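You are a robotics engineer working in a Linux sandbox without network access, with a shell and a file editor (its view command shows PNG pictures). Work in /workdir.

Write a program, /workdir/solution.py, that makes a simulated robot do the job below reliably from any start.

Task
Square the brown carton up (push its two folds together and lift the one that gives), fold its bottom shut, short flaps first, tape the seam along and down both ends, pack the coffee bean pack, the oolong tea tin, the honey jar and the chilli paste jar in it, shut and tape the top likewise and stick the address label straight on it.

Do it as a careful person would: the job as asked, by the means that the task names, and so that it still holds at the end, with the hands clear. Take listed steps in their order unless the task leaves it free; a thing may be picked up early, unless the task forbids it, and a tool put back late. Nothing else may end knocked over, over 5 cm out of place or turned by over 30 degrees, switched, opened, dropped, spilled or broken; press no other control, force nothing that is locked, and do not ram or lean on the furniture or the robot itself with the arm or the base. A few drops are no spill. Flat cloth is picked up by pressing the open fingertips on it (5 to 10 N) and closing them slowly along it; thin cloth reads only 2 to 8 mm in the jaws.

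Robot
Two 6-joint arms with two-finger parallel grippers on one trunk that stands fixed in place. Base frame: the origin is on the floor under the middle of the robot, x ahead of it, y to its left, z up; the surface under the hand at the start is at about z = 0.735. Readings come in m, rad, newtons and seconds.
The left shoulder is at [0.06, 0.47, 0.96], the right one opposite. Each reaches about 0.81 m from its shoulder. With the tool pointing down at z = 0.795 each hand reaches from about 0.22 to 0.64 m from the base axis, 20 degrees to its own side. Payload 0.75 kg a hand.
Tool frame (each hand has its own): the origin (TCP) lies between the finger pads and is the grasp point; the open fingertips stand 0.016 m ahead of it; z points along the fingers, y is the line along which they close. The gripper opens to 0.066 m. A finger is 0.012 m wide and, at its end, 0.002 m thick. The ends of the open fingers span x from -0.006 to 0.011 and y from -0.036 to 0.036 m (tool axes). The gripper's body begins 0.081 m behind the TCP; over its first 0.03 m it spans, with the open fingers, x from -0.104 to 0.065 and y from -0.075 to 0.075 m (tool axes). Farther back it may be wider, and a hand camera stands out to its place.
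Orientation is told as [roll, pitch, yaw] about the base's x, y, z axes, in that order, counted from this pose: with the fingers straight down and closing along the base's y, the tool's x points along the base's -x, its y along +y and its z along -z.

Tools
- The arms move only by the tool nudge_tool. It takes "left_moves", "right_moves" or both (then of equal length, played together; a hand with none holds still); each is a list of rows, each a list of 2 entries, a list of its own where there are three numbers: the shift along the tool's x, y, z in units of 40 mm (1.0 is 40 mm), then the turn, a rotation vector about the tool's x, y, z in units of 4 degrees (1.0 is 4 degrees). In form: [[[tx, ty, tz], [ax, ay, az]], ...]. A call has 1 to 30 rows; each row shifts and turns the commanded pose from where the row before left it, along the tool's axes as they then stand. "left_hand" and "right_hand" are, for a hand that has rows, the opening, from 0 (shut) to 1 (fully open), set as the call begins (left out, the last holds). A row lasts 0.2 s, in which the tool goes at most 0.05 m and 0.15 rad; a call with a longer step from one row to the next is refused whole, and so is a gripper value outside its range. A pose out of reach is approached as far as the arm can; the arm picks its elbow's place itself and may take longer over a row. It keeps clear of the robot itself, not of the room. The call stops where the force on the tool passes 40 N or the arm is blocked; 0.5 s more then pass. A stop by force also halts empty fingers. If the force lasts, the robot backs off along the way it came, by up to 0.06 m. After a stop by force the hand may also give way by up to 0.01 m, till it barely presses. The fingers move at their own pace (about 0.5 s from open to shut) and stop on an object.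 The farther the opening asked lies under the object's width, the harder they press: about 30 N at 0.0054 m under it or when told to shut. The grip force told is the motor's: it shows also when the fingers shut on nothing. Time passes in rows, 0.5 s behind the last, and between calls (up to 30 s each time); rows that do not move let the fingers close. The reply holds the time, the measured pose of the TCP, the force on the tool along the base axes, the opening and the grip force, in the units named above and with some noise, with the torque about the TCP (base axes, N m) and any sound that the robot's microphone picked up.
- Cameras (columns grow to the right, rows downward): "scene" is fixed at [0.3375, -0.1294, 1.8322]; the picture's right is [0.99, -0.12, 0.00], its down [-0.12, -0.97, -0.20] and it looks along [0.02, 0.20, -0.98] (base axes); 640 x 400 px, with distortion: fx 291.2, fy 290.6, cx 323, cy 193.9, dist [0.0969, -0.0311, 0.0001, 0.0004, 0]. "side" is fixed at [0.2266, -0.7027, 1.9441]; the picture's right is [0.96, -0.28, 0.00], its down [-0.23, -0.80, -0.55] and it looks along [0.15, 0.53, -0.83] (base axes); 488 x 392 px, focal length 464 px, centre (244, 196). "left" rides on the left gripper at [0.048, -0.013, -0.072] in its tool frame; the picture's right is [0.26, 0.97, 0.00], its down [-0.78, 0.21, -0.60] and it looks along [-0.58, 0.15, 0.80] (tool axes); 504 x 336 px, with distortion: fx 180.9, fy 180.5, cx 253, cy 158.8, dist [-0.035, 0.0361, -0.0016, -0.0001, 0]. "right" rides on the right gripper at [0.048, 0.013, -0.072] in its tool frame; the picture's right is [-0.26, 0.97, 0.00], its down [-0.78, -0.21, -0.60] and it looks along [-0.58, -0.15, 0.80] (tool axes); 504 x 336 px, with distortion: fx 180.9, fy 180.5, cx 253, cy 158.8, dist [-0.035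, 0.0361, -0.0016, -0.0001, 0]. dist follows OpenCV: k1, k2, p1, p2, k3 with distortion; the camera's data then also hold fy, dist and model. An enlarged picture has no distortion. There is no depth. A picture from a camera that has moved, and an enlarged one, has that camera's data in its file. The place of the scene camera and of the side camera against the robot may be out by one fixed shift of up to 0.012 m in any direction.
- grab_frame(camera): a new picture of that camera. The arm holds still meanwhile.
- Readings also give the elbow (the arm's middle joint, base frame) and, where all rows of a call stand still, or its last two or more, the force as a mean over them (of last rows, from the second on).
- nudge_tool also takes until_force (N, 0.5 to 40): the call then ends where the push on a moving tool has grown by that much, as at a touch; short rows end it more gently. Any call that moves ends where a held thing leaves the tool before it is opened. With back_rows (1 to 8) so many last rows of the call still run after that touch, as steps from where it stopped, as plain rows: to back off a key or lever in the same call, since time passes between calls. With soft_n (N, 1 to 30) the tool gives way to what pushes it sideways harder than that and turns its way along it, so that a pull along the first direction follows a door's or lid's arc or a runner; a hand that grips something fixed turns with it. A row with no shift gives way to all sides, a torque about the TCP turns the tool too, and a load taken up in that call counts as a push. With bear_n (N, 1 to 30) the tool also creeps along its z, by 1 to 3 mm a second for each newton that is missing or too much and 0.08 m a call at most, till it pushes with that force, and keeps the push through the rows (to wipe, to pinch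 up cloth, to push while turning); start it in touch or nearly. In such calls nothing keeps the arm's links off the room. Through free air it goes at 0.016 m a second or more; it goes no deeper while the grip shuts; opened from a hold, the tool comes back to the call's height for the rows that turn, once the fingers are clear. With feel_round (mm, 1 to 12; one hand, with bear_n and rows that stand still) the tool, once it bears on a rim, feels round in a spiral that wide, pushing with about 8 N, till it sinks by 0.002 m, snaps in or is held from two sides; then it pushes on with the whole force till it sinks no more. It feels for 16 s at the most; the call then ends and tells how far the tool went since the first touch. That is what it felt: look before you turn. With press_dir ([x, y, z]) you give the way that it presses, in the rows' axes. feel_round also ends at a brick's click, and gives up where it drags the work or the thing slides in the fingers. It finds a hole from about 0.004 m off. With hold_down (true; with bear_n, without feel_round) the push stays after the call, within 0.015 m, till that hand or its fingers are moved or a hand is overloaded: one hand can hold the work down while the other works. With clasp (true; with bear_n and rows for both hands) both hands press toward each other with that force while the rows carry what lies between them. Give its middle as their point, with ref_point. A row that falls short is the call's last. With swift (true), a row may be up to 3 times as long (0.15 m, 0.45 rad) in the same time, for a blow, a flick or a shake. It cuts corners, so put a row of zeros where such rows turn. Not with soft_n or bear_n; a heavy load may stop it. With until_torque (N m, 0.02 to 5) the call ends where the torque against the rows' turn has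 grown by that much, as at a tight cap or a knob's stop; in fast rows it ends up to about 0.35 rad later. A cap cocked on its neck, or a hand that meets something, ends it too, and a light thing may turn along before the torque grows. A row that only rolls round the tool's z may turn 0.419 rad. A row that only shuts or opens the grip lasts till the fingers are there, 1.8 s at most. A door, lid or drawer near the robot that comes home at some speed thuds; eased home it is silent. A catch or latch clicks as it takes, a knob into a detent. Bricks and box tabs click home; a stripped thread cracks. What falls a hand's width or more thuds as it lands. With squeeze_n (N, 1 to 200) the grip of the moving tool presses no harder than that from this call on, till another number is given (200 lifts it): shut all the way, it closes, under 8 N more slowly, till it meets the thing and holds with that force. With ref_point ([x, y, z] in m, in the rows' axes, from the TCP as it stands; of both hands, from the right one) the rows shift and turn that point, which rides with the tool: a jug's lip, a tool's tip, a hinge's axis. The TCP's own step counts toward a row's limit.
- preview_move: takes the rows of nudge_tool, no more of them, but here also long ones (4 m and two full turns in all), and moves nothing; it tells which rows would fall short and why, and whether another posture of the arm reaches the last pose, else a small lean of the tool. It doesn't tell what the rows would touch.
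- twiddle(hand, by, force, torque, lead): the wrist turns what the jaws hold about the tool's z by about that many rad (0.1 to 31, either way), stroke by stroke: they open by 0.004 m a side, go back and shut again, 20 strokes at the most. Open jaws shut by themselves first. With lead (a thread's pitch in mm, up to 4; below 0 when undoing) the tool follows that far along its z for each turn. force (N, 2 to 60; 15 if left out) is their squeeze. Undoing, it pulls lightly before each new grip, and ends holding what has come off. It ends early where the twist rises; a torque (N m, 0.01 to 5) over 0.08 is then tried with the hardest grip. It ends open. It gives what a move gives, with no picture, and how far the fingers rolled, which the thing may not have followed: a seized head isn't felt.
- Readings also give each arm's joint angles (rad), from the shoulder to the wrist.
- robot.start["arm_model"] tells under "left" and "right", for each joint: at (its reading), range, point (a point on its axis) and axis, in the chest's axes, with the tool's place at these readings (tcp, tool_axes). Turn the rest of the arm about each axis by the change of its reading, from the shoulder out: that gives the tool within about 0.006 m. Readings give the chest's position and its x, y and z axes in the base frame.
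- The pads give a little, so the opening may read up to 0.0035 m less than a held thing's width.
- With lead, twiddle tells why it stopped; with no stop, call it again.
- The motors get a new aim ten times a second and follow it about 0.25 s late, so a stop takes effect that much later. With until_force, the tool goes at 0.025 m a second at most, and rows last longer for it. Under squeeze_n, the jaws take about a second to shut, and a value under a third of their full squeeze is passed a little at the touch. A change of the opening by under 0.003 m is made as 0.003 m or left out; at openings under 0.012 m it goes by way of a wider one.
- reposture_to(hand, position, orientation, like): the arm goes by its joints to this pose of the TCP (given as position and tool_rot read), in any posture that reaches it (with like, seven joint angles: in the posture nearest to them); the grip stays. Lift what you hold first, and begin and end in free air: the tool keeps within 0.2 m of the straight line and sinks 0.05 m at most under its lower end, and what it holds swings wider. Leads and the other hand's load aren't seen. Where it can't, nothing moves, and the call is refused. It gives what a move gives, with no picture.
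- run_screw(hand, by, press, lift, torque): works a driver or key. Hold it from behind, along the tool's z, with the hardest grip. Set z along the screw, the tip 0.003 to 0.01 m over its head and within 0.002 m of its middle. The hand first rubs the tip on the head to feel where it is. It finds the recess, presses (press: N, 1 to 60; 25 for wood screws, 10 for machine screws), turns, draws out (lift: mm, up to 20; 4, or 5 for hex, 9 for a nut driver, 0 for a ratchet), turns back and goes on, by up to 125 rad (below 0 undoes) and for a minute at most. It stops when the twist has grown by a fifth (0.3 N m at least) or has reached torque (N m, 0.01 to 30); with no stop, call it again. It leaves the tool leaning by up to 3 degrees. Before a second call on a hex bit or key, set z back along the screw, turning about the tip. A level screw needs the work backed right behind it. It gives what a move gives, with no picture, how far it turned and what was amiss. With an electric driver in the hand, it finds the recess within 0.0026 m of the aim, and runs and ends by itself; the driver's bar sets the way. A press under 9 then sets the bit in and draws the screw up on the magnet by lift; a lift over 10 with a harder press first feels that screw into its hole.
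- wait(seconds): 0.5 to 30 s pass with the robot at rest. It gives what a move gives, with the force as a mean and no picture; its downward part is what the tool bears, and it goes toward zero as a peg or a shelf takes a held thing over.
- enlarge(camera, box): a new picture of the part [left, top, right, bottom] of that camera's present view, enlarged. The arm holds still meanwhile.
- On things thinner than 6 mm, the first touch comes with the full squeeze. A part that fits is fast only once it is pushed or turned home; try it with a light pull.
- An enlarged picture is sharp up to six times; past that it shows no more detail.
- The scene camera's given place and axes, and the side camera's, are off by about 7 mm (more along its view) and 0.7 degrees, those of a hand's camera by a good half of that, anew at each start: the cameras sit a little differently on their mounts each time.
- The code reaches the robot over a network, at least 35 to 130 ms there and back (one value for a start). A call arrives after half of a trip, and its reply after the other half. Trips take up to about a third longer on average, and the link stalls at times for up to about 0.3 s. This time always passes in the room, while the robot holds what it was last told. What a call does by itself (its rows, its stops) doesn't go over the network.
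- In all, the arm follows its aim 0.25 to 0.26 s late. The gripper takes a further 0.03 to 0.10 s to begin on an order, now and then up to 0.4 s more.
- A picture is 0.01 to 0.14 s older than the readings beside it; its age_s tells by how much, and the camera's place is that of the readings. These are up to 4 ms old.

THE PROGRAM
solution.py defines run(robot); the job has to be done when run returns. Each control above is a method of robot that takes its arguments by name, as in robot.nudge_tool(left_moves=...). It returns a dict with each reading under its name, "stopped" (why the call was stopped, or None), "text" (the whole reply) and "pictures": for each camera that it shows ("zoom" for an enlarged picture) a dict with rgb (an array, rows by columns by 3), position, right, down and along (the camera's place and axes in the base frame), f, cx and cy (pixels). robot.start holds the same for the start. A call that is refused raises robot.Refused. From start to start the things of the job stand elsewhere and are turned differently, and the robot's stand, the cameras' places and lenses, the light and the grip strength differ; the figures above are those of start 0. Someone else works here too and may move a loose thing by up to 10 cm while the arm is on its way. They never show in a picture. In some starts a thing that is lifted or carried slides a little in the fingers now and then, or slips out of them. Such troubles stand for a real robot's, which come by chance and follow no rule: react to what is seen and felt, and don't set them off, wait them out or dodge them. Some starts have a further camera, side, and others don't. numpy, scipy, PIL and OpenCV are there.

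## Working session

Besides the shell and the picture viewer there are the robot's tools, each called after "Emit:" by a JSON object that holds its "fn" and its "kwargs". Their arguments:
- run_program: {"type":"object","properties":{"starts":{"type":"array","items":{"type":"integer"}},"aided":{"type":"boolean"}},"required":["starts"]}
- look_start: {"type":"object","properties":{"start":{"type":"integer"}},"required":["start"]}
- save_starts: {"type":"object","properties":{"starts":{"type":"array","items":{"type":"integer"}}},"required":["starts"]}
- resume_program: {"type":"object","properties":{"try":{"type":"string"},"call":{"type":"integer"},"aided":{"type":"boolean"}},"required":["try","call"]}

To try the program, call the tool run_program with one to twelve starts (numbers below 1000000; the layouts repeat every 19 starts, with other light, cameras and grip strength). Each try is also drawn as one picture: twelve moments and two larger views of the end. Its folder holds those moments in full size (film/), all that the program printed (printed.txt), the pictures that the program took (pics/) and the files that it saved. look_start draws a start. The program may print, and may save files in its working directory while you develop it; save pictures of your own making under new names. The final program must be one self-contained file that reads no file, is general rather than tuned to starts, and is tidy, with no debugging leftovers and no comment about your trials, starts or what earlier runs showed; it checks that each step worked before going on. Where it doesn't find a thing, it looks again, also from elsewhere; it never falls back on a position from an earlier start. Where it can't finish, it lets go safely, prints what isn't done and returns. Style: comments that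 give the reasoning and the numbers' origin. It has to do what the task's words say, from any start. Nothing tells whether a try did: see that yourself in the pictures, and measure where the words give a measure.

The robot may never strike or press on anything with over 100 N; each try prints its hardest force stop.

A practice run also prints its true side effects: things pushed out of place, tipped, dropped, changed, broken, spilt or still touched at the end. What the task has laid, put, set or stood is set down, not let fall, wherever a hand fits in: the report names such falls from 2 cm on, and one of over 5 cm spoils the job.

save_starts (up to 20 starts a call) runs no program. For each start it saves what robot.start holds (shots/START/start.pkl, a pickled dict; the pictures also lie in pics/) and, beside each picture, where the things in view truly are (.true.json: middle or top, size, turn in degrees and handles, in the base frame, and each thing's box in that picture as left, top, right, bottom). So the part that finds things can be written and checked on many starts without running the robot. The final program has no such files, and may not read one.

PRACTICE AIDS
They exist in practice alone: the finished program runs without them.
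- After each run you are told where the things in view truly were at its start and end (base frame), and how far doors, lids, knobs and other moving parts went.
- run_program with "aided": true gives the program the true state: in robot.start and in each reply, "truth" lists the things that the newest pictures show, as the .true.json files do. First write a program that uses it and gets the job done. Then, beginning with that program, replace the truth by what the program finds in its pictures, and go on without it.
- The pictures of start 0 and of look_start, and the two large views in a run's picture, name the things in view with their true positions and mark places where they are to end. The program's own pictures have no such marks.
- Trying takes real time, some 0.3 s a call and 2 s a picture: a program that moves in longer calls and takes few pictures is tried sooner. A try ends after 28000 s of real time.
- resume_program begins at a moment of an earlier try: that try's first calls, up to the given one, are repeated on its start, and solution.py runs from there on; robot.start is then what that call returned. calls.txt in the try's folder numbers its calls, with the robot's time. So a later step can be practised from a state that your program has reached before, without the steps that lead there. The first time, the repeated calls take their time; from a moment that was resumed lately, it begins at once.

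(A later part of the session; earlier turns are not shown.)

```bash
cd /workdir; ls; wc -l src/*; cat src/d_steps.py
```

```text
L
build.py
dry
e1.py
mont.py
pics
runs
shots
solution.py
src
start0
v
x
  190 src/a_math.py
  389 src/b_rig.py
  143 src/c1_view.py
  131 src/c2_cameras.py
  133 src/c3_eyes.py
   59 src/c4_carton.py
   73 src/c5_eyes.py
  587 src/d_steps.py
 1705 total


# --------------------------------------------------------------------- steps

POINT = vec(0, 0, TIP)
SIDE = {"left": 1, "right": -1}
ROLLS = ((1, 1), (-1, -1), (1, -1), (-1, 1))
GUN_GRASP = vec(-0.073, -0.026, 0.004), rot_z(np.pi) @ DOWN
GUN_BALLS = np.array([[0.027 * np.cos(a), 0.027 * np.sin(a), 0, 0.027] for a in np.arange(8) * np.pi / 4]
                     + [[u, -0.026, 0, 0.022] for u in (-0.11, -0.145, -0.175)]
                     + [[0.07, -0.035, 0, 0.025], [0.1, -0.055, 0, 0.022]])
FINGER_ENDS = np.array([[x, y, TIP] for x in (-0.006, 0.007) for y in (-0.035, -0.033, 0.033, 0.035)])
# wall angle; left: push, height, tilt, swing, lean; right: push, share of late tilt, share of pitch; share of shift
SQUARING = np.array([(2, 0.012, 0.001, 28, 45, 0, 0.008, 0, 0, 0), (7, 0.013, 0.001, 28, 45, 0, 0.012, 0, 0, 0),
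                     (12, 0.012, 0.001, 28, 45, 0, 0.013, 0, 0, 0), (20, 0.009, 0.003, 28, 45, 0, 0.011, 0, 0, 0),
                     (30, 0.006, 0.004, 28, 65, 5, 0.008, 0, 0, 0.18), (45, 0.004, 0.004, 22, 85, 18, 0.007, 0, 0.2, 0.42),
                     (60, 0.002, 0.004, 10, 90, 28, 0.006, 0.2, 0.5, 0.72), (75, 0, 0.004, 0, 90, 35, 0.005, 0.5, 0.8, 1),
                     (86, -0.001, 0.004, 0, 90, 40, 0.003, 0.8, 1, 1), (95, 0, 0, 0, 0, 0, 0.002, 1, 1, 1)])


def aimed(head, dip, roll):
    return axes_zx(rot_z(head * DEG) @ rot_y(dip * DEG) @ X, roll * Z)


def tip_at(frame, axes, at):
    return compose(frame, posed(axes, POINT, at))


def drawn_back(pose, distance):
    return shifted(pose, -pose[1][:, 2] * distance)


def flap_push(top, out, head, along, roll, angles, steepest=50):
    return [tip_at(top, aimed(head, np.clip(28 + a / 4, 28, steepest), roll),
                   on_flap(out, a, 0.06 - 0.008 * np.clip(a / 90, 0, 1)) + along) for a in angles]


def by_hand(stops):
    """Routes out of a list of stops, each a pose for both hands."""
    return {hand: [stop[hand] for stop in stops] for hand in HANDS}


class Job:
    def __init__(self, rig, eyes):
        self.rig, self.eyes = rig, eyes

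    def begin(self, name, options, routes_of, what, opening, skip=()):
        """Looks at a thing and takes the hands to the start of the best of its routes: anew, if it has moved by then."""
        for _ in range(4):
            pose = self.eyes.look(name)
            option, routes = self.rig.enter(options, partial(routes_of, pose), what, (name, *skip), opening)
            if not self.eyes.moved(name):
                self.rig.settle(*routes, rounds=3)
                return pose, option, routes
        raise Trouble(f"the {name} does not stay in its place")

    def play(self, routes, first, last=None, **how):
        return self.rig.move({hand: route[first:last] for hand, route in routes.items()}, **how)

    def park(self, *hands):
        """Takes hands out to their own side, where they hide nothing from the scene camera."""
        rig = self.rig
        for hand in hands:
            side = SIDE[hand]
            rig.enter((0.8, 0, 1.6), lambda yaw: {hand: [(vec(0.14, 0.7 * side, 1.12), rot_z(yaw * side) @ DOWN)] * 2}, "park")

    def get_ready(self):
        """Calibrates arms and cameras against each other, and finds the things."""
        rig, cameras = self.rig, self.eyes.cameras
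        # Until then the hands' places are some centimetres in doubt: they keep over all that stands on the table.
        rig.room.put("all", BASE, (vec(0.6, 0, 0.78), vec(0.6, 1, 0.05)), (vec(0.8, 0, 0.87), vec(0.17, 0.8, 0.17)),
                     (vec(0.8, 0.8, 1), vec(0.31, 0.29, 1)))
        self.park(*HANDS)
        table, heights = self.eyes.take_stock()
        looks = []
        for hand in HANDS:
            for q in cameras.POSTURES:
                if rig.gaps(hand, [q], HANDS)[0] > 0.015:
                    rig.travel(hand, q)
                    looks.append((hand, *cameras.from_hand(hand), rig.arms[hand].way.copy()))
            self.park(hand)
        sights, left = cameras.calibrate(table, heights, looks)
        if left > 0.4 * DEG or min(sum(sight[0] == hand for sight in sights) for hand in HANDS) < 6:
            raise Trouble("the cameras do not agree on where the arms are")
        rig.room.remove("all")
        self.eyes.take_stock()

    def work_place(self, height):
        at = self.eyes.at
        return vec(max(0.42, self.eyes.corner[0] + 0.11), max(0, at["label"][0][1] + 0.4, at["gun"][0][1] + 0.225), height), np.eye(3)

    # ------------------------------------------------------------ squaring

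    def square(self):
        rig, eyes = self.rig, self.eyes
        rest = {hand: 0.0 for hand in HANDS}

        def hands(top, option, angle, gap=None, up=0.0):
            shift, along, mirror, (roll, tilt, pitch) = option
            start = eyes.carton.left_fold()
            end = vec(np.clip(0.45, start[0][0] - 0.04, start[0][0] + 0.08), start[0][1] - shift, TABLE), np.eye(3)
            push, low, left_tilt, swing, lean, right_push, late, pitched, share = (np.interp(angle, SQUARING[:, 0], column) for column in SQUARING.T[1:])
            fold = between(start, end, share)
            across = rot_z(-mirror * swing * DEG) @ -Y
            axes = rot_x(-lean * DEG) @ axes_zy(across * np.tan(left_tilt * DEG) - Z, -across * mirror)
            corner = vec(-0.005, 0.033 * mirror, TIP)
            at = vec(along[0], -push if gap is None else gap, low - ((FINGER_ENDS - corner) @ axes[2]).min() + rest["left"] + up)
            left = compose(fold, posed(axes, corner, at))
            axes = rot_y(-pitch * pitched * DEG) @ axes_zx(Y * np.tan((15 + (tilt - 15) * late) * DEG) - Z, -X * roll)
            reach = 0.15 - right_push if gap is None else 0.152 + gap
            at = vec(along[1], -0.22, CARD + rest["right"] + up) + rot_x(-angle * DEG) @ -Y * reach
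            return {"left": left, "right": compose(fold, posed(axes, vec(0, -0.033 * roll, TIP), at))}

        def routes_of(top, option):
            stops = [hands(top, option, 2, 0.008, 0.05), hands(top, option, 2, 0.006)] + [hands(top, option, a) for a in SQUARING[:-1, 0]]
            routes = by_hand(stops)
            routes["left"] += [shifted(routes["left"][-1], away) for away in (Y * 0.015, vec(0, 0.02, 0.1))]
            routes["right"] += [hands(top, option, a)["right"] for a in (95, 105, 115, 125, 137)]
            return routes

        fold = eyes.carton.left_fold()
        wanted = np.clip(fold[0][1] - 0.11 - self.work_place(0)[0][1], 0.02, 0.11)
        shifts = sorted(np.arange(0.02, 0.111, 0.015), key=lambda s: abs(s - wanted))

        def swing_is_free(shift):
            wall = np.array([[x, np.cos(43 * DEG) * r - shift, np.sin(43 * DEG) * r, 0.012]
                             for x in np.linspace(-0.13, 0.2, 12) for r in np.linspace(0.03, 0.155, 7)])
            return rig.room.gaps(balls_at((fold[0], np.eye(3)), wall), ("carton", "table")).min() > 0

        shifts = [s for s in shifts if swing_is_free(s)][:3] or [0.11]
        options = [(shift, along, mirror, right) for shift in shifts for along in ((0, 0), (-0.03, -0.03), (0.03, 0.03))
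                   for mirror in (1, -1) for right in ((1, 5, 25), (1, 22, 25), (1, 35, 25), (-1, 22, 25))]
        top, option, routes = self.begin("carton", options, routes_of, "square the carton", MAX_OPENING, ("table",))
        rig.move(hands(top, option, 2, 0.007, 0.012), step=0.015)
        rig.settle(*HANDS)
        touch = hands(top, option, 2, 0.006)
        touch["right"] = shifted(touch["right"], -Z * 0.0082)
        rig.move({hand: shifted(pose, -Z * 0.004) for hand, pose in touch.items()}, step=0.005)
        points = {"left": vec(-0.005, 0.033 * option[2], TIP), "right": vec(0, -0.033 * option[3][0], TIP)}
        for hand in HANDS:
            rest[hand] = place(rig.pose(hand), points[hand])[2] - place(touch[hand], points[hand])[2]
        rest["left"] += 0.001
        P('   REST', rest)  # DEV
        rig.move(hands(top, option, 2, 0.003), step=0.005)
        rig.settle("right", point=points["right"], within=vec(0.002, 0.0015, 0.0007), rounds=8)
        routes = routes_of(top, option)
        rig.move({"left": shifted(routes["left"][2], Y * 0.004)}, step=0.004)
        self.play(routes, 2, 6, step=0.006)
        P('   MISS', [np.round(rig.miss(hand, points[hand]) * 1000, 1) for hand in HANDS])  # DEV
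        self.eyes.note("20")  # DEV
        self.play(routes, 6, 11, step=0.006)
        self.eyes.note("86")  # DEV
        rig.move({"left": routes["left"][11:]}, step=0.015)
        end = vec(np.clip(0.45, eyes.carton.left_fold()[0][0] - 0.04, eyes.carton.left_fold()[0][0] + 0.08), eyes.carton.left_fold()[0][1] - option[0], TABLE), np.eye(3)
        back = [hands(top, option, a, gap)["right"] for a, gap in ((125, -0.004), (110, -0.003), (100, -0.002), (92, 0), (88, 0.004))]
        eyes.expect(**lying_at(end, 0))
        self.park("left")
        rig.move({"right": routes["right"][11:]}, step=0.006)
        self.eyes.note("137")  # DEV
        rig.move({"right": back + [shifted(back[-1], Z * 0.03)]}, step=0.006)
        eyes.expect(**lying_at(end, 6))

    # --------------------------------------------------------------- flaps

    def fold_short(self, start=-25):
        def routes_of(top, rolls):
            return {hand: flap_push(top, Y * side, -90 * side, 0, roll, (start, 0, 30, 60, 90, 97, 70, 25), 45)
                    for (hand, side), roll in zip(SIDE.items(), rolls)}

        _, _, routes = self.begin("carton", ROLLS, routes_of, "fold the short flaps", 0)
        self.play(routes, 1, 6, step=0.01)
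        self.play(routes, 6, step=0.015)
        self.eyes.expect(upper=(*self.eyes.carton.upper[:2], 46, 46))

    def fold_long(self):
        rig = self.rig

        def fork(angle, roll):
            return posed(aimed(90, 45, roll), POINT, on_flap(-Y, angle, 0.035, 0.006) + X * WIDE)

        def routes_of(top, rolls):
            left = [tip_at(top, aimed(-90, 45, rolls[0]), on_flap(Y, a, 0.05, 0.006) - X * 0.03) for a in (-10, 36, 66, 93)]
            right = [shifted(fork(-10, rolls[1]), -Y * 0.03)] + [fork(a, rolls[1]) for a in (30, 60, 87)]
            return {"left": left, "right": [compose(top, p) for p in right + [with_flap(X, 40, right[-1])]]}

        top, rolls, routes = self.begin("carton", ROLLS, routes_of, "take the far flap", 0.025)
        rig.grip({"left": 0}, rows=1)
        self.play(routes, 1, 4, step=0.008)
        rig.settle(*HANDS, rounds=2)
        rig.grip({"right": 0})
        self.eyes.note("forked")  # DEV

        def turned(*angles):
            return [compose(top, with_flap(X, a, fork(87, rolls[1]))) for a in angles]

        rig.move({"right": turned(10, 20, 30, 41)}, step=0.005, turn=0.06)
        rig.move({"left": shifted(rig.goal("left"), top[1] @ vec(-0.01, 0.08, 0.05))}, step=0.015)
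        self.eyes.expect(upper=(35, 0, 50, 87))
        self.eyes.note("left off")  # DEV

        def near(option):
            return {"left": flap_push(top, -X, option[0], -Y * 0.055, option[1], (-25, 0, 25, 50, 70, 90))}

        _, routes = rig.enter([(head, roll) for head in (-50, -60, -40) for roll in (-1, 1)], near, "fold the near flap", ("carton", "right"), 0)
        rig.settle("left", rounds=3)
        self.play(routes, 1, step=0.008)
        rig.move({"left": shifted(rig.goal("left"), -Z * 0.02)}, step=0.008)
        self.eyes.note("near shut")  # DEV
        rig.move({"right": turned(25, 10)}, step=0.008)
        rig.grip({"right": 0.022}, rows=2)
        rig.move({"right": drawn_back(rig.goal("right"), 0.09)}, step=0.012)
        self.eyes.expect(upper=(15, 90, 90, 90))

        def far(option):
            return {"right": flap_push(top, X, option[0], -Y * 0.088, option[1], (-22, 0, 25, 50, 70, 90, 100))}

        _, pushed = rig.enter([(head, roll) for head in (110, 100, 90, 80) for roll in (-1, 1)], far, "fold the far flap", ("carton", "left"), 0)
        rig.settle("right", rounds=3)
        self.play(pushed, 1, step=0.008)
        self.eyes.note("far shut")  # DEV
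        rig.move({"left": routes["left"][:2:-1], "right": pushed["right"][5:2:-1]}, step=0.012)
        rig.move({hand: shifted(rig.goal(hand), Z * 0.05 + Y * side * 0.05) for hand, side in SIDE.items()})
        self.eyes.expect(upper=(48, 48, 60, 60))

    def bend_long(self, start, end, rest):
        """Two fingertips push the long flaps from the angle `start` to `end`; the pushes cancel, so the carton stays."""
        sense = np.sign(start - end)

        def routes_of(top, option):
            dip, rolls = option
            arc = [(a, 0.06) for a in np.r_[start + 18 * sense, np.linspace(start, end, 5), np.linspace(end, start, 4)[1:3]]]
            return {hand: [shifted(tip_at(top, aimed(-90 * side, dip, roll), on_flap(X * side, a, r, -0.007 * sense) + Y * side * 0.004), Z * up)
                           for (a, r), up in zip([arc[0]] + arc + [arc[-1]], [0.045] + [0] * len(arc) + [0.06])]
                    for (hand, side), roll in zip(SIDE.items(), rolls)}

        _, _, routes = self.begin("carton", [(dip, rolls) for dip in (50, 42) for rolls in ROLLS], routes_of, "bend the long flaps", 0)
        self.play(routes, 1, 7, step=0.008)
        self.play(routes, 7, step=0.012)
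        self.eyes.expect(upper=(rest, rest, *self.eyes.carton.upper[2:]))

    # -------------------------------------------------------------- taping

    def hold(self):
        def routes_of(top, option):
            on = tip_at(top, aimed(-90, *option), vec(0, 0.072, CARD))
            return {"left": [shifted(on, Z * 0.075), shifted(on, -Z * 0.018)]}

        _, _, routes = self.begin("carton", [(dip, roll) for dip in (55, 48) for roll in (1, -1)], routes_of, "hold the flaps", MAX_OPENING)
        self.play(routes, 1, step=0.008)
        self.eyes.expect(upper=(90,) * 4)

    def take_gun(self):
        rig = self.rig

        def routes_of(gun, _):
            return {"right": [shifted(compose(gun, GUN_GRASP), Z * up) for up in (0.07, 0, 0.04, 0.16)]}

        self.gun_place, _, routes = self.begin("gun", [0], routes_of, "take the tape gun", 0.045)
        self.play(routes, 1, 2, step=0.012)
        rig.settle("right")
        rig.grip({"right": 0}, rows=5)
        self.play(routes, 2, step=0.015)
        rig.room.remove("gun")
        self.grasp = GUN_GRASP
        self.feel_gun()

    def feel_gun(self):
        self.grasp = self.eyes.gun_in_hand(self.grasp)
        self.rig.arms["right"].load = balls_at(invert(self.grasp), GUN_BALLS)

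    def return_gun(self):
        rig = self.rig
        droop = np.arctan2(self.grasp[1][0, 2], -self.grasp[1][2, 2])
        nose = vec(ROLLER[0] + ROLLER_RADIUS, 0, -0.029)

        def down(angle):
            at = nose + rot_y(angle) @ (self.grasp[0] * vec(1, 1, 0) + Z * GUN_GRASP[0][2] - nose)
< truncated lines 302-336 >
...ton", "left"))
        rig.swing("right", tracks["right"][0], place(invert(self.grasp), ROLLER))
        self.feel_gun()
        rig.move({"right": gun(-0.104, 0.022, lean)})
        rig.settle("right", rounds=2)
        rig.move({"right": gun(-0.104, ROLLER_RADIUS - 0.018, lean)}, step=0.005)
        rig.move({"right": gun(0.025, ROLLER_RADIUS - 0.018, lean - 5)}, step=0.006)
        self.eyes.note("rolled")  # DEV
        rig.move({"right": [gun(0.01, 0.04, lean - 5), gun(-0.1, 0.1, lean - 5)]}, step=0.012)
        self.feel_gun()
        rig.move({"left": shifted(rig.goal("left"), Z * 0.09 + Y * 0.03)}, step=0.015)

    # ------------------------------------------------------ moving the carton

    def push(self, plan, opening=0):
        """Two fingertips on the walls slide and turn the carton. plan(top) gives the touches, each (wall's normal,
        place along it), the angle and the shift."""
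        def routes_of(top, option):
            dip, rolls = option
            touches, angle, shift = plan(top)
            touches = sorted(touches, key=lambda t: -(rot_z(angle / 2) @ top[1] @ (t[0] * vec(WIDE, LONG, 0) + t[1]))[1])

            def tips(t, gap, up):
                axes = rot_z(angle * t) @ top[1]
                swivel = heading(axes[:, 0]) / DEG if opening else 0
                return {hand: posed(aimed(swivel - 90 * side, dip, roll), POINT, top[0] + shift * t + Z * up + axes @ (
                            along + out * (vec(WIDE, LONG, 0) + CARD / 2 + gap + 0.005 + 0.007 * abs((axes @ out)[0]))))
                        for (hand, side), roll, (out, along) in zip(SIDE.items(), rolls, touches)}

            stops = [(0, 0.012, 0.04), (0, 0.012, -0.018)] + [(t, 0, -0.018) for t in np.linspace(0, 1, 9)]
            return by_hand([tips(*stop) for stop in stops + [(1, 0.012, -0.018), (1, 0.015, 0.04)]])

        top, _, routes = self.begin("carton", [(dip, rolls) for dip in (55, 45, 36, 28) for rolls in ROLLS], routes_of, "move the carton", opening)
        self.play(routes, 1, 3, step=0.015)
        self.play(routes, 3, step=0.012)
        _, angle, shift = plan(top)
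        self.eyes.expect(top=(top[0] + shift, rot_z(angle) @ top[1]))

    def turn(self, out, yaw, to):
        """Turns the carton to the heading `yaw`, by pushing on two walls like a spanner."""
        def plan(top):
            angle = wrap(yaw - heading(top[1][:, 0]))
            along = np.cross(Z, out) * np.sign(angle) * (0.06 if out[0] else 0.045)
            return [(out, along), (-out, -along)], angle, (to[0] - top[0]) * (X + Y)

        self.push(plan)

    def turn_round(self, to):
        self.turn(X, 100 * DEG, to)
        self.turn(Y, np.pi, to)
        at, axes = self.eyes.carton.top
        self.eyes.expect(top=(at, axes @ rot_z(np.pi)))

    def shove(self, to):
        def off(top):
            return (to[0] - top[0]) * (X + Y), -heading(top[1][:, 0])

        for _ in range(4):
            shift, askew = off(self.eyes.look("carton"))
            out = -np.sign(shift[0]) * X
            if abs(askew) > 25 * DEG:
                self.turn(Y, 0, to)
            elif abs(shift[1]) > 0.015 or abs(askew) > 6 * DEG:
                self.push(lambda top: ([(Y, 0 * X), (-Y, 0 * X)], off(top)[1], off(top)[0] * Y), MAX_OPENING)
            elif abs(shift[0]) > 0.015:
                self.push(lambda top: ([(out, Y * 0.08), (out, -Y * 0.08)], off(top)[1], off(top)[0] * X))
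            else:
                return

    def lay_down(self, at):
        """Takes the carton, which stands on its top flaps, by its end walls and lays it down, those flaps to the robot."""
        rig = self.rig
        pivot = vec(-0.058, 0, -0.026)
        edge = vec(WIDE + CARD / 2, 0, -2 * HALF_HIGH - FLAP)

        def routes_of(top, roll):
            start, end = place(top, edge) * vec(1, 1, 0), vec(at[0] - HALF_HIGH - FLAP, at[1], 0)

            def hands(angle, gap, up):
                t = min(angle / 55, 1)
                axes = rot_z(heading(top[1][:, 0]) * (1 - t))
                middle = start + (end - start) * t + Z * (TABLE + up) + axes @ rot_y(angle * DEG) @ (pivot - edge)
                return {hand: tip_at((middle, axes), axes_zx(-Y * side - Z * np.tan(6 * DEG), rot_y((angle + roll) * DEG) @ X),
                                     Y * side * (LONG + CARD / 2 + 0.001 + gap)) for hand, side in SIDE.items()}

            stops = [(0, 0.025, 0.03), (0, 0.008, 0), (0, -0.009, 0)] + [(a, -0.009, 0.006) for a in (5, 15, 25, 35, 45, 55)]
            stops += [(a, -0.009, 0.002) for a in (65, 75, 85)] + [(90, -0.009, -0.002), (90, 0.012, 0), (90, 0.02, 0.08)]
            return by_hand([hands(*stop) for stop in stops])

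        _, _, routes = self.begin("carton", (0, 30, 45, -30), routes_of, "lay the carton down", 0)
        self.play(routes, 1, 2, step=0.015)
        rig.settle(*HANDS, rounds=2)
        self.play(routes, 2, 3, step=0.005)
        self.play(routes, 3, 9, step=0.008, turn=0.06)
        self.eyes.note("55")  # DEV
        self.play(routes, 9, 13, step=0.008, turn=0.06)
        self.play(routes, 13)
        self.eyes.expect(**lying_at((vec(at[0], at[1] + LONG, TABLE), np.eye(3)), 0), upper=(0,) * 4, lower=(90,) * 4)

    @staticmethod
    def pinches(top, lean, across, rolls, back=0.0, angle=0):
        """Both hands at the short flaps; the fingers lean toward -x of the carton and the flaps are turned by angle."""
        z = -Z * np.cos(lean * DEG) - X * np.sin(lean * DEG)
        return {hand: compose(top, with_flap(Y * side, angle, (vec(across, side * LONG, 0.046) - z * back, axes_zy(z, roll * Y))))
                for (hand, side), roll in zip(SIDE.items(), rolls)}

    def stand_up(self, height):
        """Pinches the short flaps of the lying carton and stands it up, those flaps on top at `height`."""
        rig = self.rig

        def upright(top, x):
            return vec(x, top[0][1], height), rot_z(heading(top[1][:, 1]) - np.pi / 2)

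        def routes_of(top, option):
            lean, x, spread = option
            end = upright(top, x)

            def carried(t):
                at, axes = between(top, end, t)
                low = (WIDE + CARD / 2) * np.cos(t * np.pi / 2) + (height - TABLE) * np.sin(t * np.pi / 2)
                return vec(*at[:2], TABLE + low + 0.018), axes

            stops = [(top, 0.06, 0), (top, 0, 0)] + [(carried(t), 0, spread * t) for t in np.linspace(0, 1, 9)]
            return by_hand([self.pinches(box, lean, 0.022, ROLLS[0], *stop) for box, *stop in stops + [(shifted(end, -Z * 0.001), 0, spread)]]
                           + [self.pinches(end, 0, 0, ROLLS[0], back, spread * 0.7) for back in (0.02, 0.055)])

        places = [x for x in (0.38, 0.36, 0.34, 0.32, 0.3, 0.4) if x > self.eyes.corner[0] + 0.03]
        options = [(lean, x, spread) for spread in (0, -12, -24) for x in places for lean in (27, 20, 35, 14)]
        top, option, routes = self.begin("carton", options, routes_of, "stand the carton up", 0.035)
        self.play(routes, 1, 2, step=0.012)
        rig.settle(*HANDS)
        rig.grip({hand: 0 for hand in HANDS})
        self.eyes.note("pinched")  # DEV
        self.play(routes, 2, 11, step=0.015, turn=0.07)
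        self.eyes.note("air")  # DEV
        self.play(routes, 11, 12, step=0.004)
        rig.grip({hand: 0.025 for hand in HANDS})
        self.play(routes, 12, step=0.015)
        self.eyes.expect(top=upright(top, option[1]), upper=(0, 0, option[2] * 0.46, option[2] * 0.46))

    def carry(self, to, splay=0):
        """Carries the open carton by its short flaps to the pose `to`, and bends them outward if asked."""
        rig = self.rig

        def routes_of(top, option):
            lean, rolls = option
            stops = [(top, 0.055, 0), (top, 0, 0), (shifted(top, Z * 0.012), 0, 0), (shifted(to, Z * 0.012), 0, 0), (to, 0, 0)]
            stops += [(to, 0, splay * t) for t in (0.25, 0.5, 0.75, 1, 0.75, 0.55)] + [(to, 0.06, splay * 0.55)]
            return by_hand([self.pinches(box, lean, 0, rolls, back, angle) for box, back, angle in stops])

        _, _, routes = self.begin("carton", [(lean, rolls) for lean in (-20, -30, -10, -40) for rolls in ROLLS[:2]], routes_of, "carry the carton", 0.03)
        self.play(routes, 1, 2, step=0.012)
        rig.settle(*HANDS, rounds=2)
        rig.grip({hand: 0 for hand in HANDS})
        self.play(routes, 2, 4, step=0.012)
        self.play(routes, 4, 11, step=0.006, turn=0.07)
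        rig.grip({hand: 0.025 for hand in HANDS})
        self.play(routes, 11, step=0.015)
        self.eyes.expect(top=to, upper=(0, 0, splay * 0.46, splay * 0.46))

    # ------------------------------------------------------ goods and label

    def pack(self, name):
        rig, top = self.rig, self.eyes.look("carton")
        width, length, height, slot = GOODS[name]
        floor = TABLE + 0.008 - top[0][2]
        grasp = vec(0, 0, height - 0.017)
        slide = 0.0 if slot > 0.05 else 0.011

        def routes_of(item, option):
            tilt, roll, yaw = option

            def tool(frame, at, least=-90):
                axes = axes_zx(rot_x(-max(tilt, least) * DEG) @ -Z, roll * Y)
                return compose(frame, posed(axes, vec(0, 0, TIP - 0.004), at + grasp))

            here = item[0], item[1] @ rot_z(yaw * DEG)
            over = min(slot + 0.08, 0.05)
            way = [tool(here, Z * up) for up in (0.05, 0, 0.095)]
            way += [tool((0.6 * here[0] * (X + Y) + 0.4 * top[0] * (X + Y) + Z * top[0][2], between(here, top, 0.5)[1]), Z * 0.085)]
            way += [tool(top, vec(0, over + 0.07, 0.085), 15), tool(top, vec(0, over, 0.08), 20), tool(top, vec(0, slot + slide, -0.01), 0)]
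            way += [tool(top, vec(0, t, floor + up)) for t, up in (
                (slot + slide, 0.045), (slot + slide, 0.004), (slot, 0.003), (slot, -0.001), (slot, 0.03))]
            return {"left": way + [tool(top, vec(0, over, 0.03), 15)]}

        yaws = range(0, 360, 30) if width == length else (0, 180)
        options = [(tilt, roll, yaw) for tilt in (10, 20, 0, 30, -12) for roll in (1, -1) for yaw in yaws]
        _, _, routes = self.begin(name, options, routes_of, "pack the " + name, width + 0.012, ("right",))
        self.play(routes, 1, 2, step=0.012)
        rig.settle("left", rounds=2)
        rig.grip({"left": 0}, rows=5, squeeze_n=15)
        self.play(routes, 2, 3, step=0.015)
        self.play(routes, 3, 7, step=0.018)
        rig.settle("left", rounds=3)
        self.play(routes, 7, 10, step=0.008)
        rig.settle("left", rounds=1)
        self.play(routes, 10, 11, step=0.002)
        self.eyes.note("down")  # DEV
        rig.grip({"left": width + 0.008}, squeeze_n=200)
        self.play(routes, 11, step=0.012)
        self.eyes.enter(name, compose(top, (vec(0, slot, floor), np.eye(3))))

    def stick_label(self):
        rig, arm = self.rig, self.rig.arms["right"]
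        middle = vec(-0.034, 0, CARD)

        def pinch(frame, at, dip, roll, head=0):
            return tip_at(frame, axes_zy(rot_z(head * DEG) @ rot_y(dip * DEG) @ X, roll * Z), at)

        def taking(label, option):
            return {"right": [pinch(label, vec(x, 0, z), *option) for x, z in ((-0.074, 0.0065), (-0.044, 0.0005), (-0.044, 0.006), (-0.044, 0.1))]}

        _, option, routes = self.begin("label", [(dip, roll) for dip in (42, 35) for roll in (1, -1)], taking, "take the label", 0.025)
        self.play(routes, 1, 2, step=0.008)
        rig.settle("right", rounds=3)
        self.play(routes, 2, 3, step=0.002, opening={"right": 0})
        rig.grip({"right": 0})
        self.play(routes, 3, step=0.006)
        self.eyes.note("label up")  # DEV
        tool = rig.goal("right")
        arm.load = balls_at(invert(tool), np.array([[*place(tool, POINT) + tool[1][:, 2] * vec(1, 1, 0) * r * 0.8 - Z * r * 0.8, 0.035] for r in (0.03, 0.06, 0.085)]))

        def laying(top, _):
            return {"right": [pinch(top, middle + vec(0, y, z), *option, 90) for y, z in ((-0.06, 0.13), (-0.07, 0.085), (-0.044, 0.019))]}

        top, _, routes = self.begin("carton", [0], laying, "lay the label on", None, ("table",))
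        self.play(routes, 1, step=0.006)
        arm.load = NO_BALLS
        rig.settle("right", rounds=2)
        self.eyes.note("label laid")  # DEV

        def tip(side, x, y, z, roll):
            return tip_at(top, aimed(-90 * side, 60, roll), middle + vec(x, y * side, z))

        def dabs(roll):
            return {"left": [tip(1, 0, 0.045, 0.03, roll)] + [tip(1, 0, y, z, roll) for y in (0.045, 0.022, 0) for z in (0.008, -0.008, 0.008)]}

        _, routes = rig.enter((1, -1), dabs, "press the label", ("carton", "right", *GOODS), 0)
        rig.settle("left", rounds=2)
        self.play(routes, 1, -1, step=0.006)
        rig.grip({"right": 0.012})
        rig.move({"right": drawn_back(rig.goal("right"), 0.02)}, step=0.004)
        rig.move({"right": drawn_back(rig.goal("right"), 0.05)}, step=0.01)
        rig.move({"left": shifted(rig.goal("left"), Z * 0.04)}, step=0.01)
        self.eyes.note("label free")  # DEV

        def strokes(rolls):
            stops = [(0, 0.012, 0.03)] + [(x, y, z) for x in (0, -0.027, 0.027) for y, z in ((0.007, 0.008), (0.007, -0.008), (0.052, -0.008), (0.052, 0.008))]
            return {hand: [tip(side, *stop, roll) for stop in stops + [(0.027, 0.06, 0.06)]] for (hand, side), roll in zip(SIDE.items(), rolls)}

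        _, routes = rig.enter(ROLLS, strokes, "smooth the label", ("carton", *GOODS), 0)
        rig.settle(*HANDS, rounds=2)
        self.play(routes, 1, step=0.008)

    # ----------------------------------------------------------- the whole job

    def tape(self, to):
        for half in range(2):
            if half:
                self.turn_round(to)
            self.shove(to)
            self.hold()
            self.take_gun()
            self.strip()
            self.return_gun()
            self.eyes.stage(f"strip{half}")  # DEV

    def steps(self):
        inverted, upright = self.work_place(0.912), self.work_place(0.838)
        return [("square", self.square), ("up1", partial(self.stand_up, 0.912)), ("carry1", partial(self.carry, inverted)),
                ("short1", self.fold_short), ("long1", self.fold_long), ("tape1", partial(self.tape, inverted)),
                ("lay", partial(self.lay_down, vec(0.47, inverted[0][1], 0))), ("up2", partial(self.stand_up, 0.838)),
                ("carry2", partial(self.carry, upright, -70)), ("splay", partial(self.bend_long, 0, -70, -26)),
                ("park", partial(self.park, "right")), *((name.split()[0], partial(self.pack, name)) for name in GOODS),
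                ("packed", partial(self.rig.room.remove, *GOODS)), ("unsplay", partial(self.bend_long, -26, 9, -3)), ("short2", partial(self.fold_short, -50)), ("long2", self.fold_long),
                ("tape2", partial(self.tape, upright)), ("label", self.stick_label), ("end", partial(self.park, *HANDS))]
```

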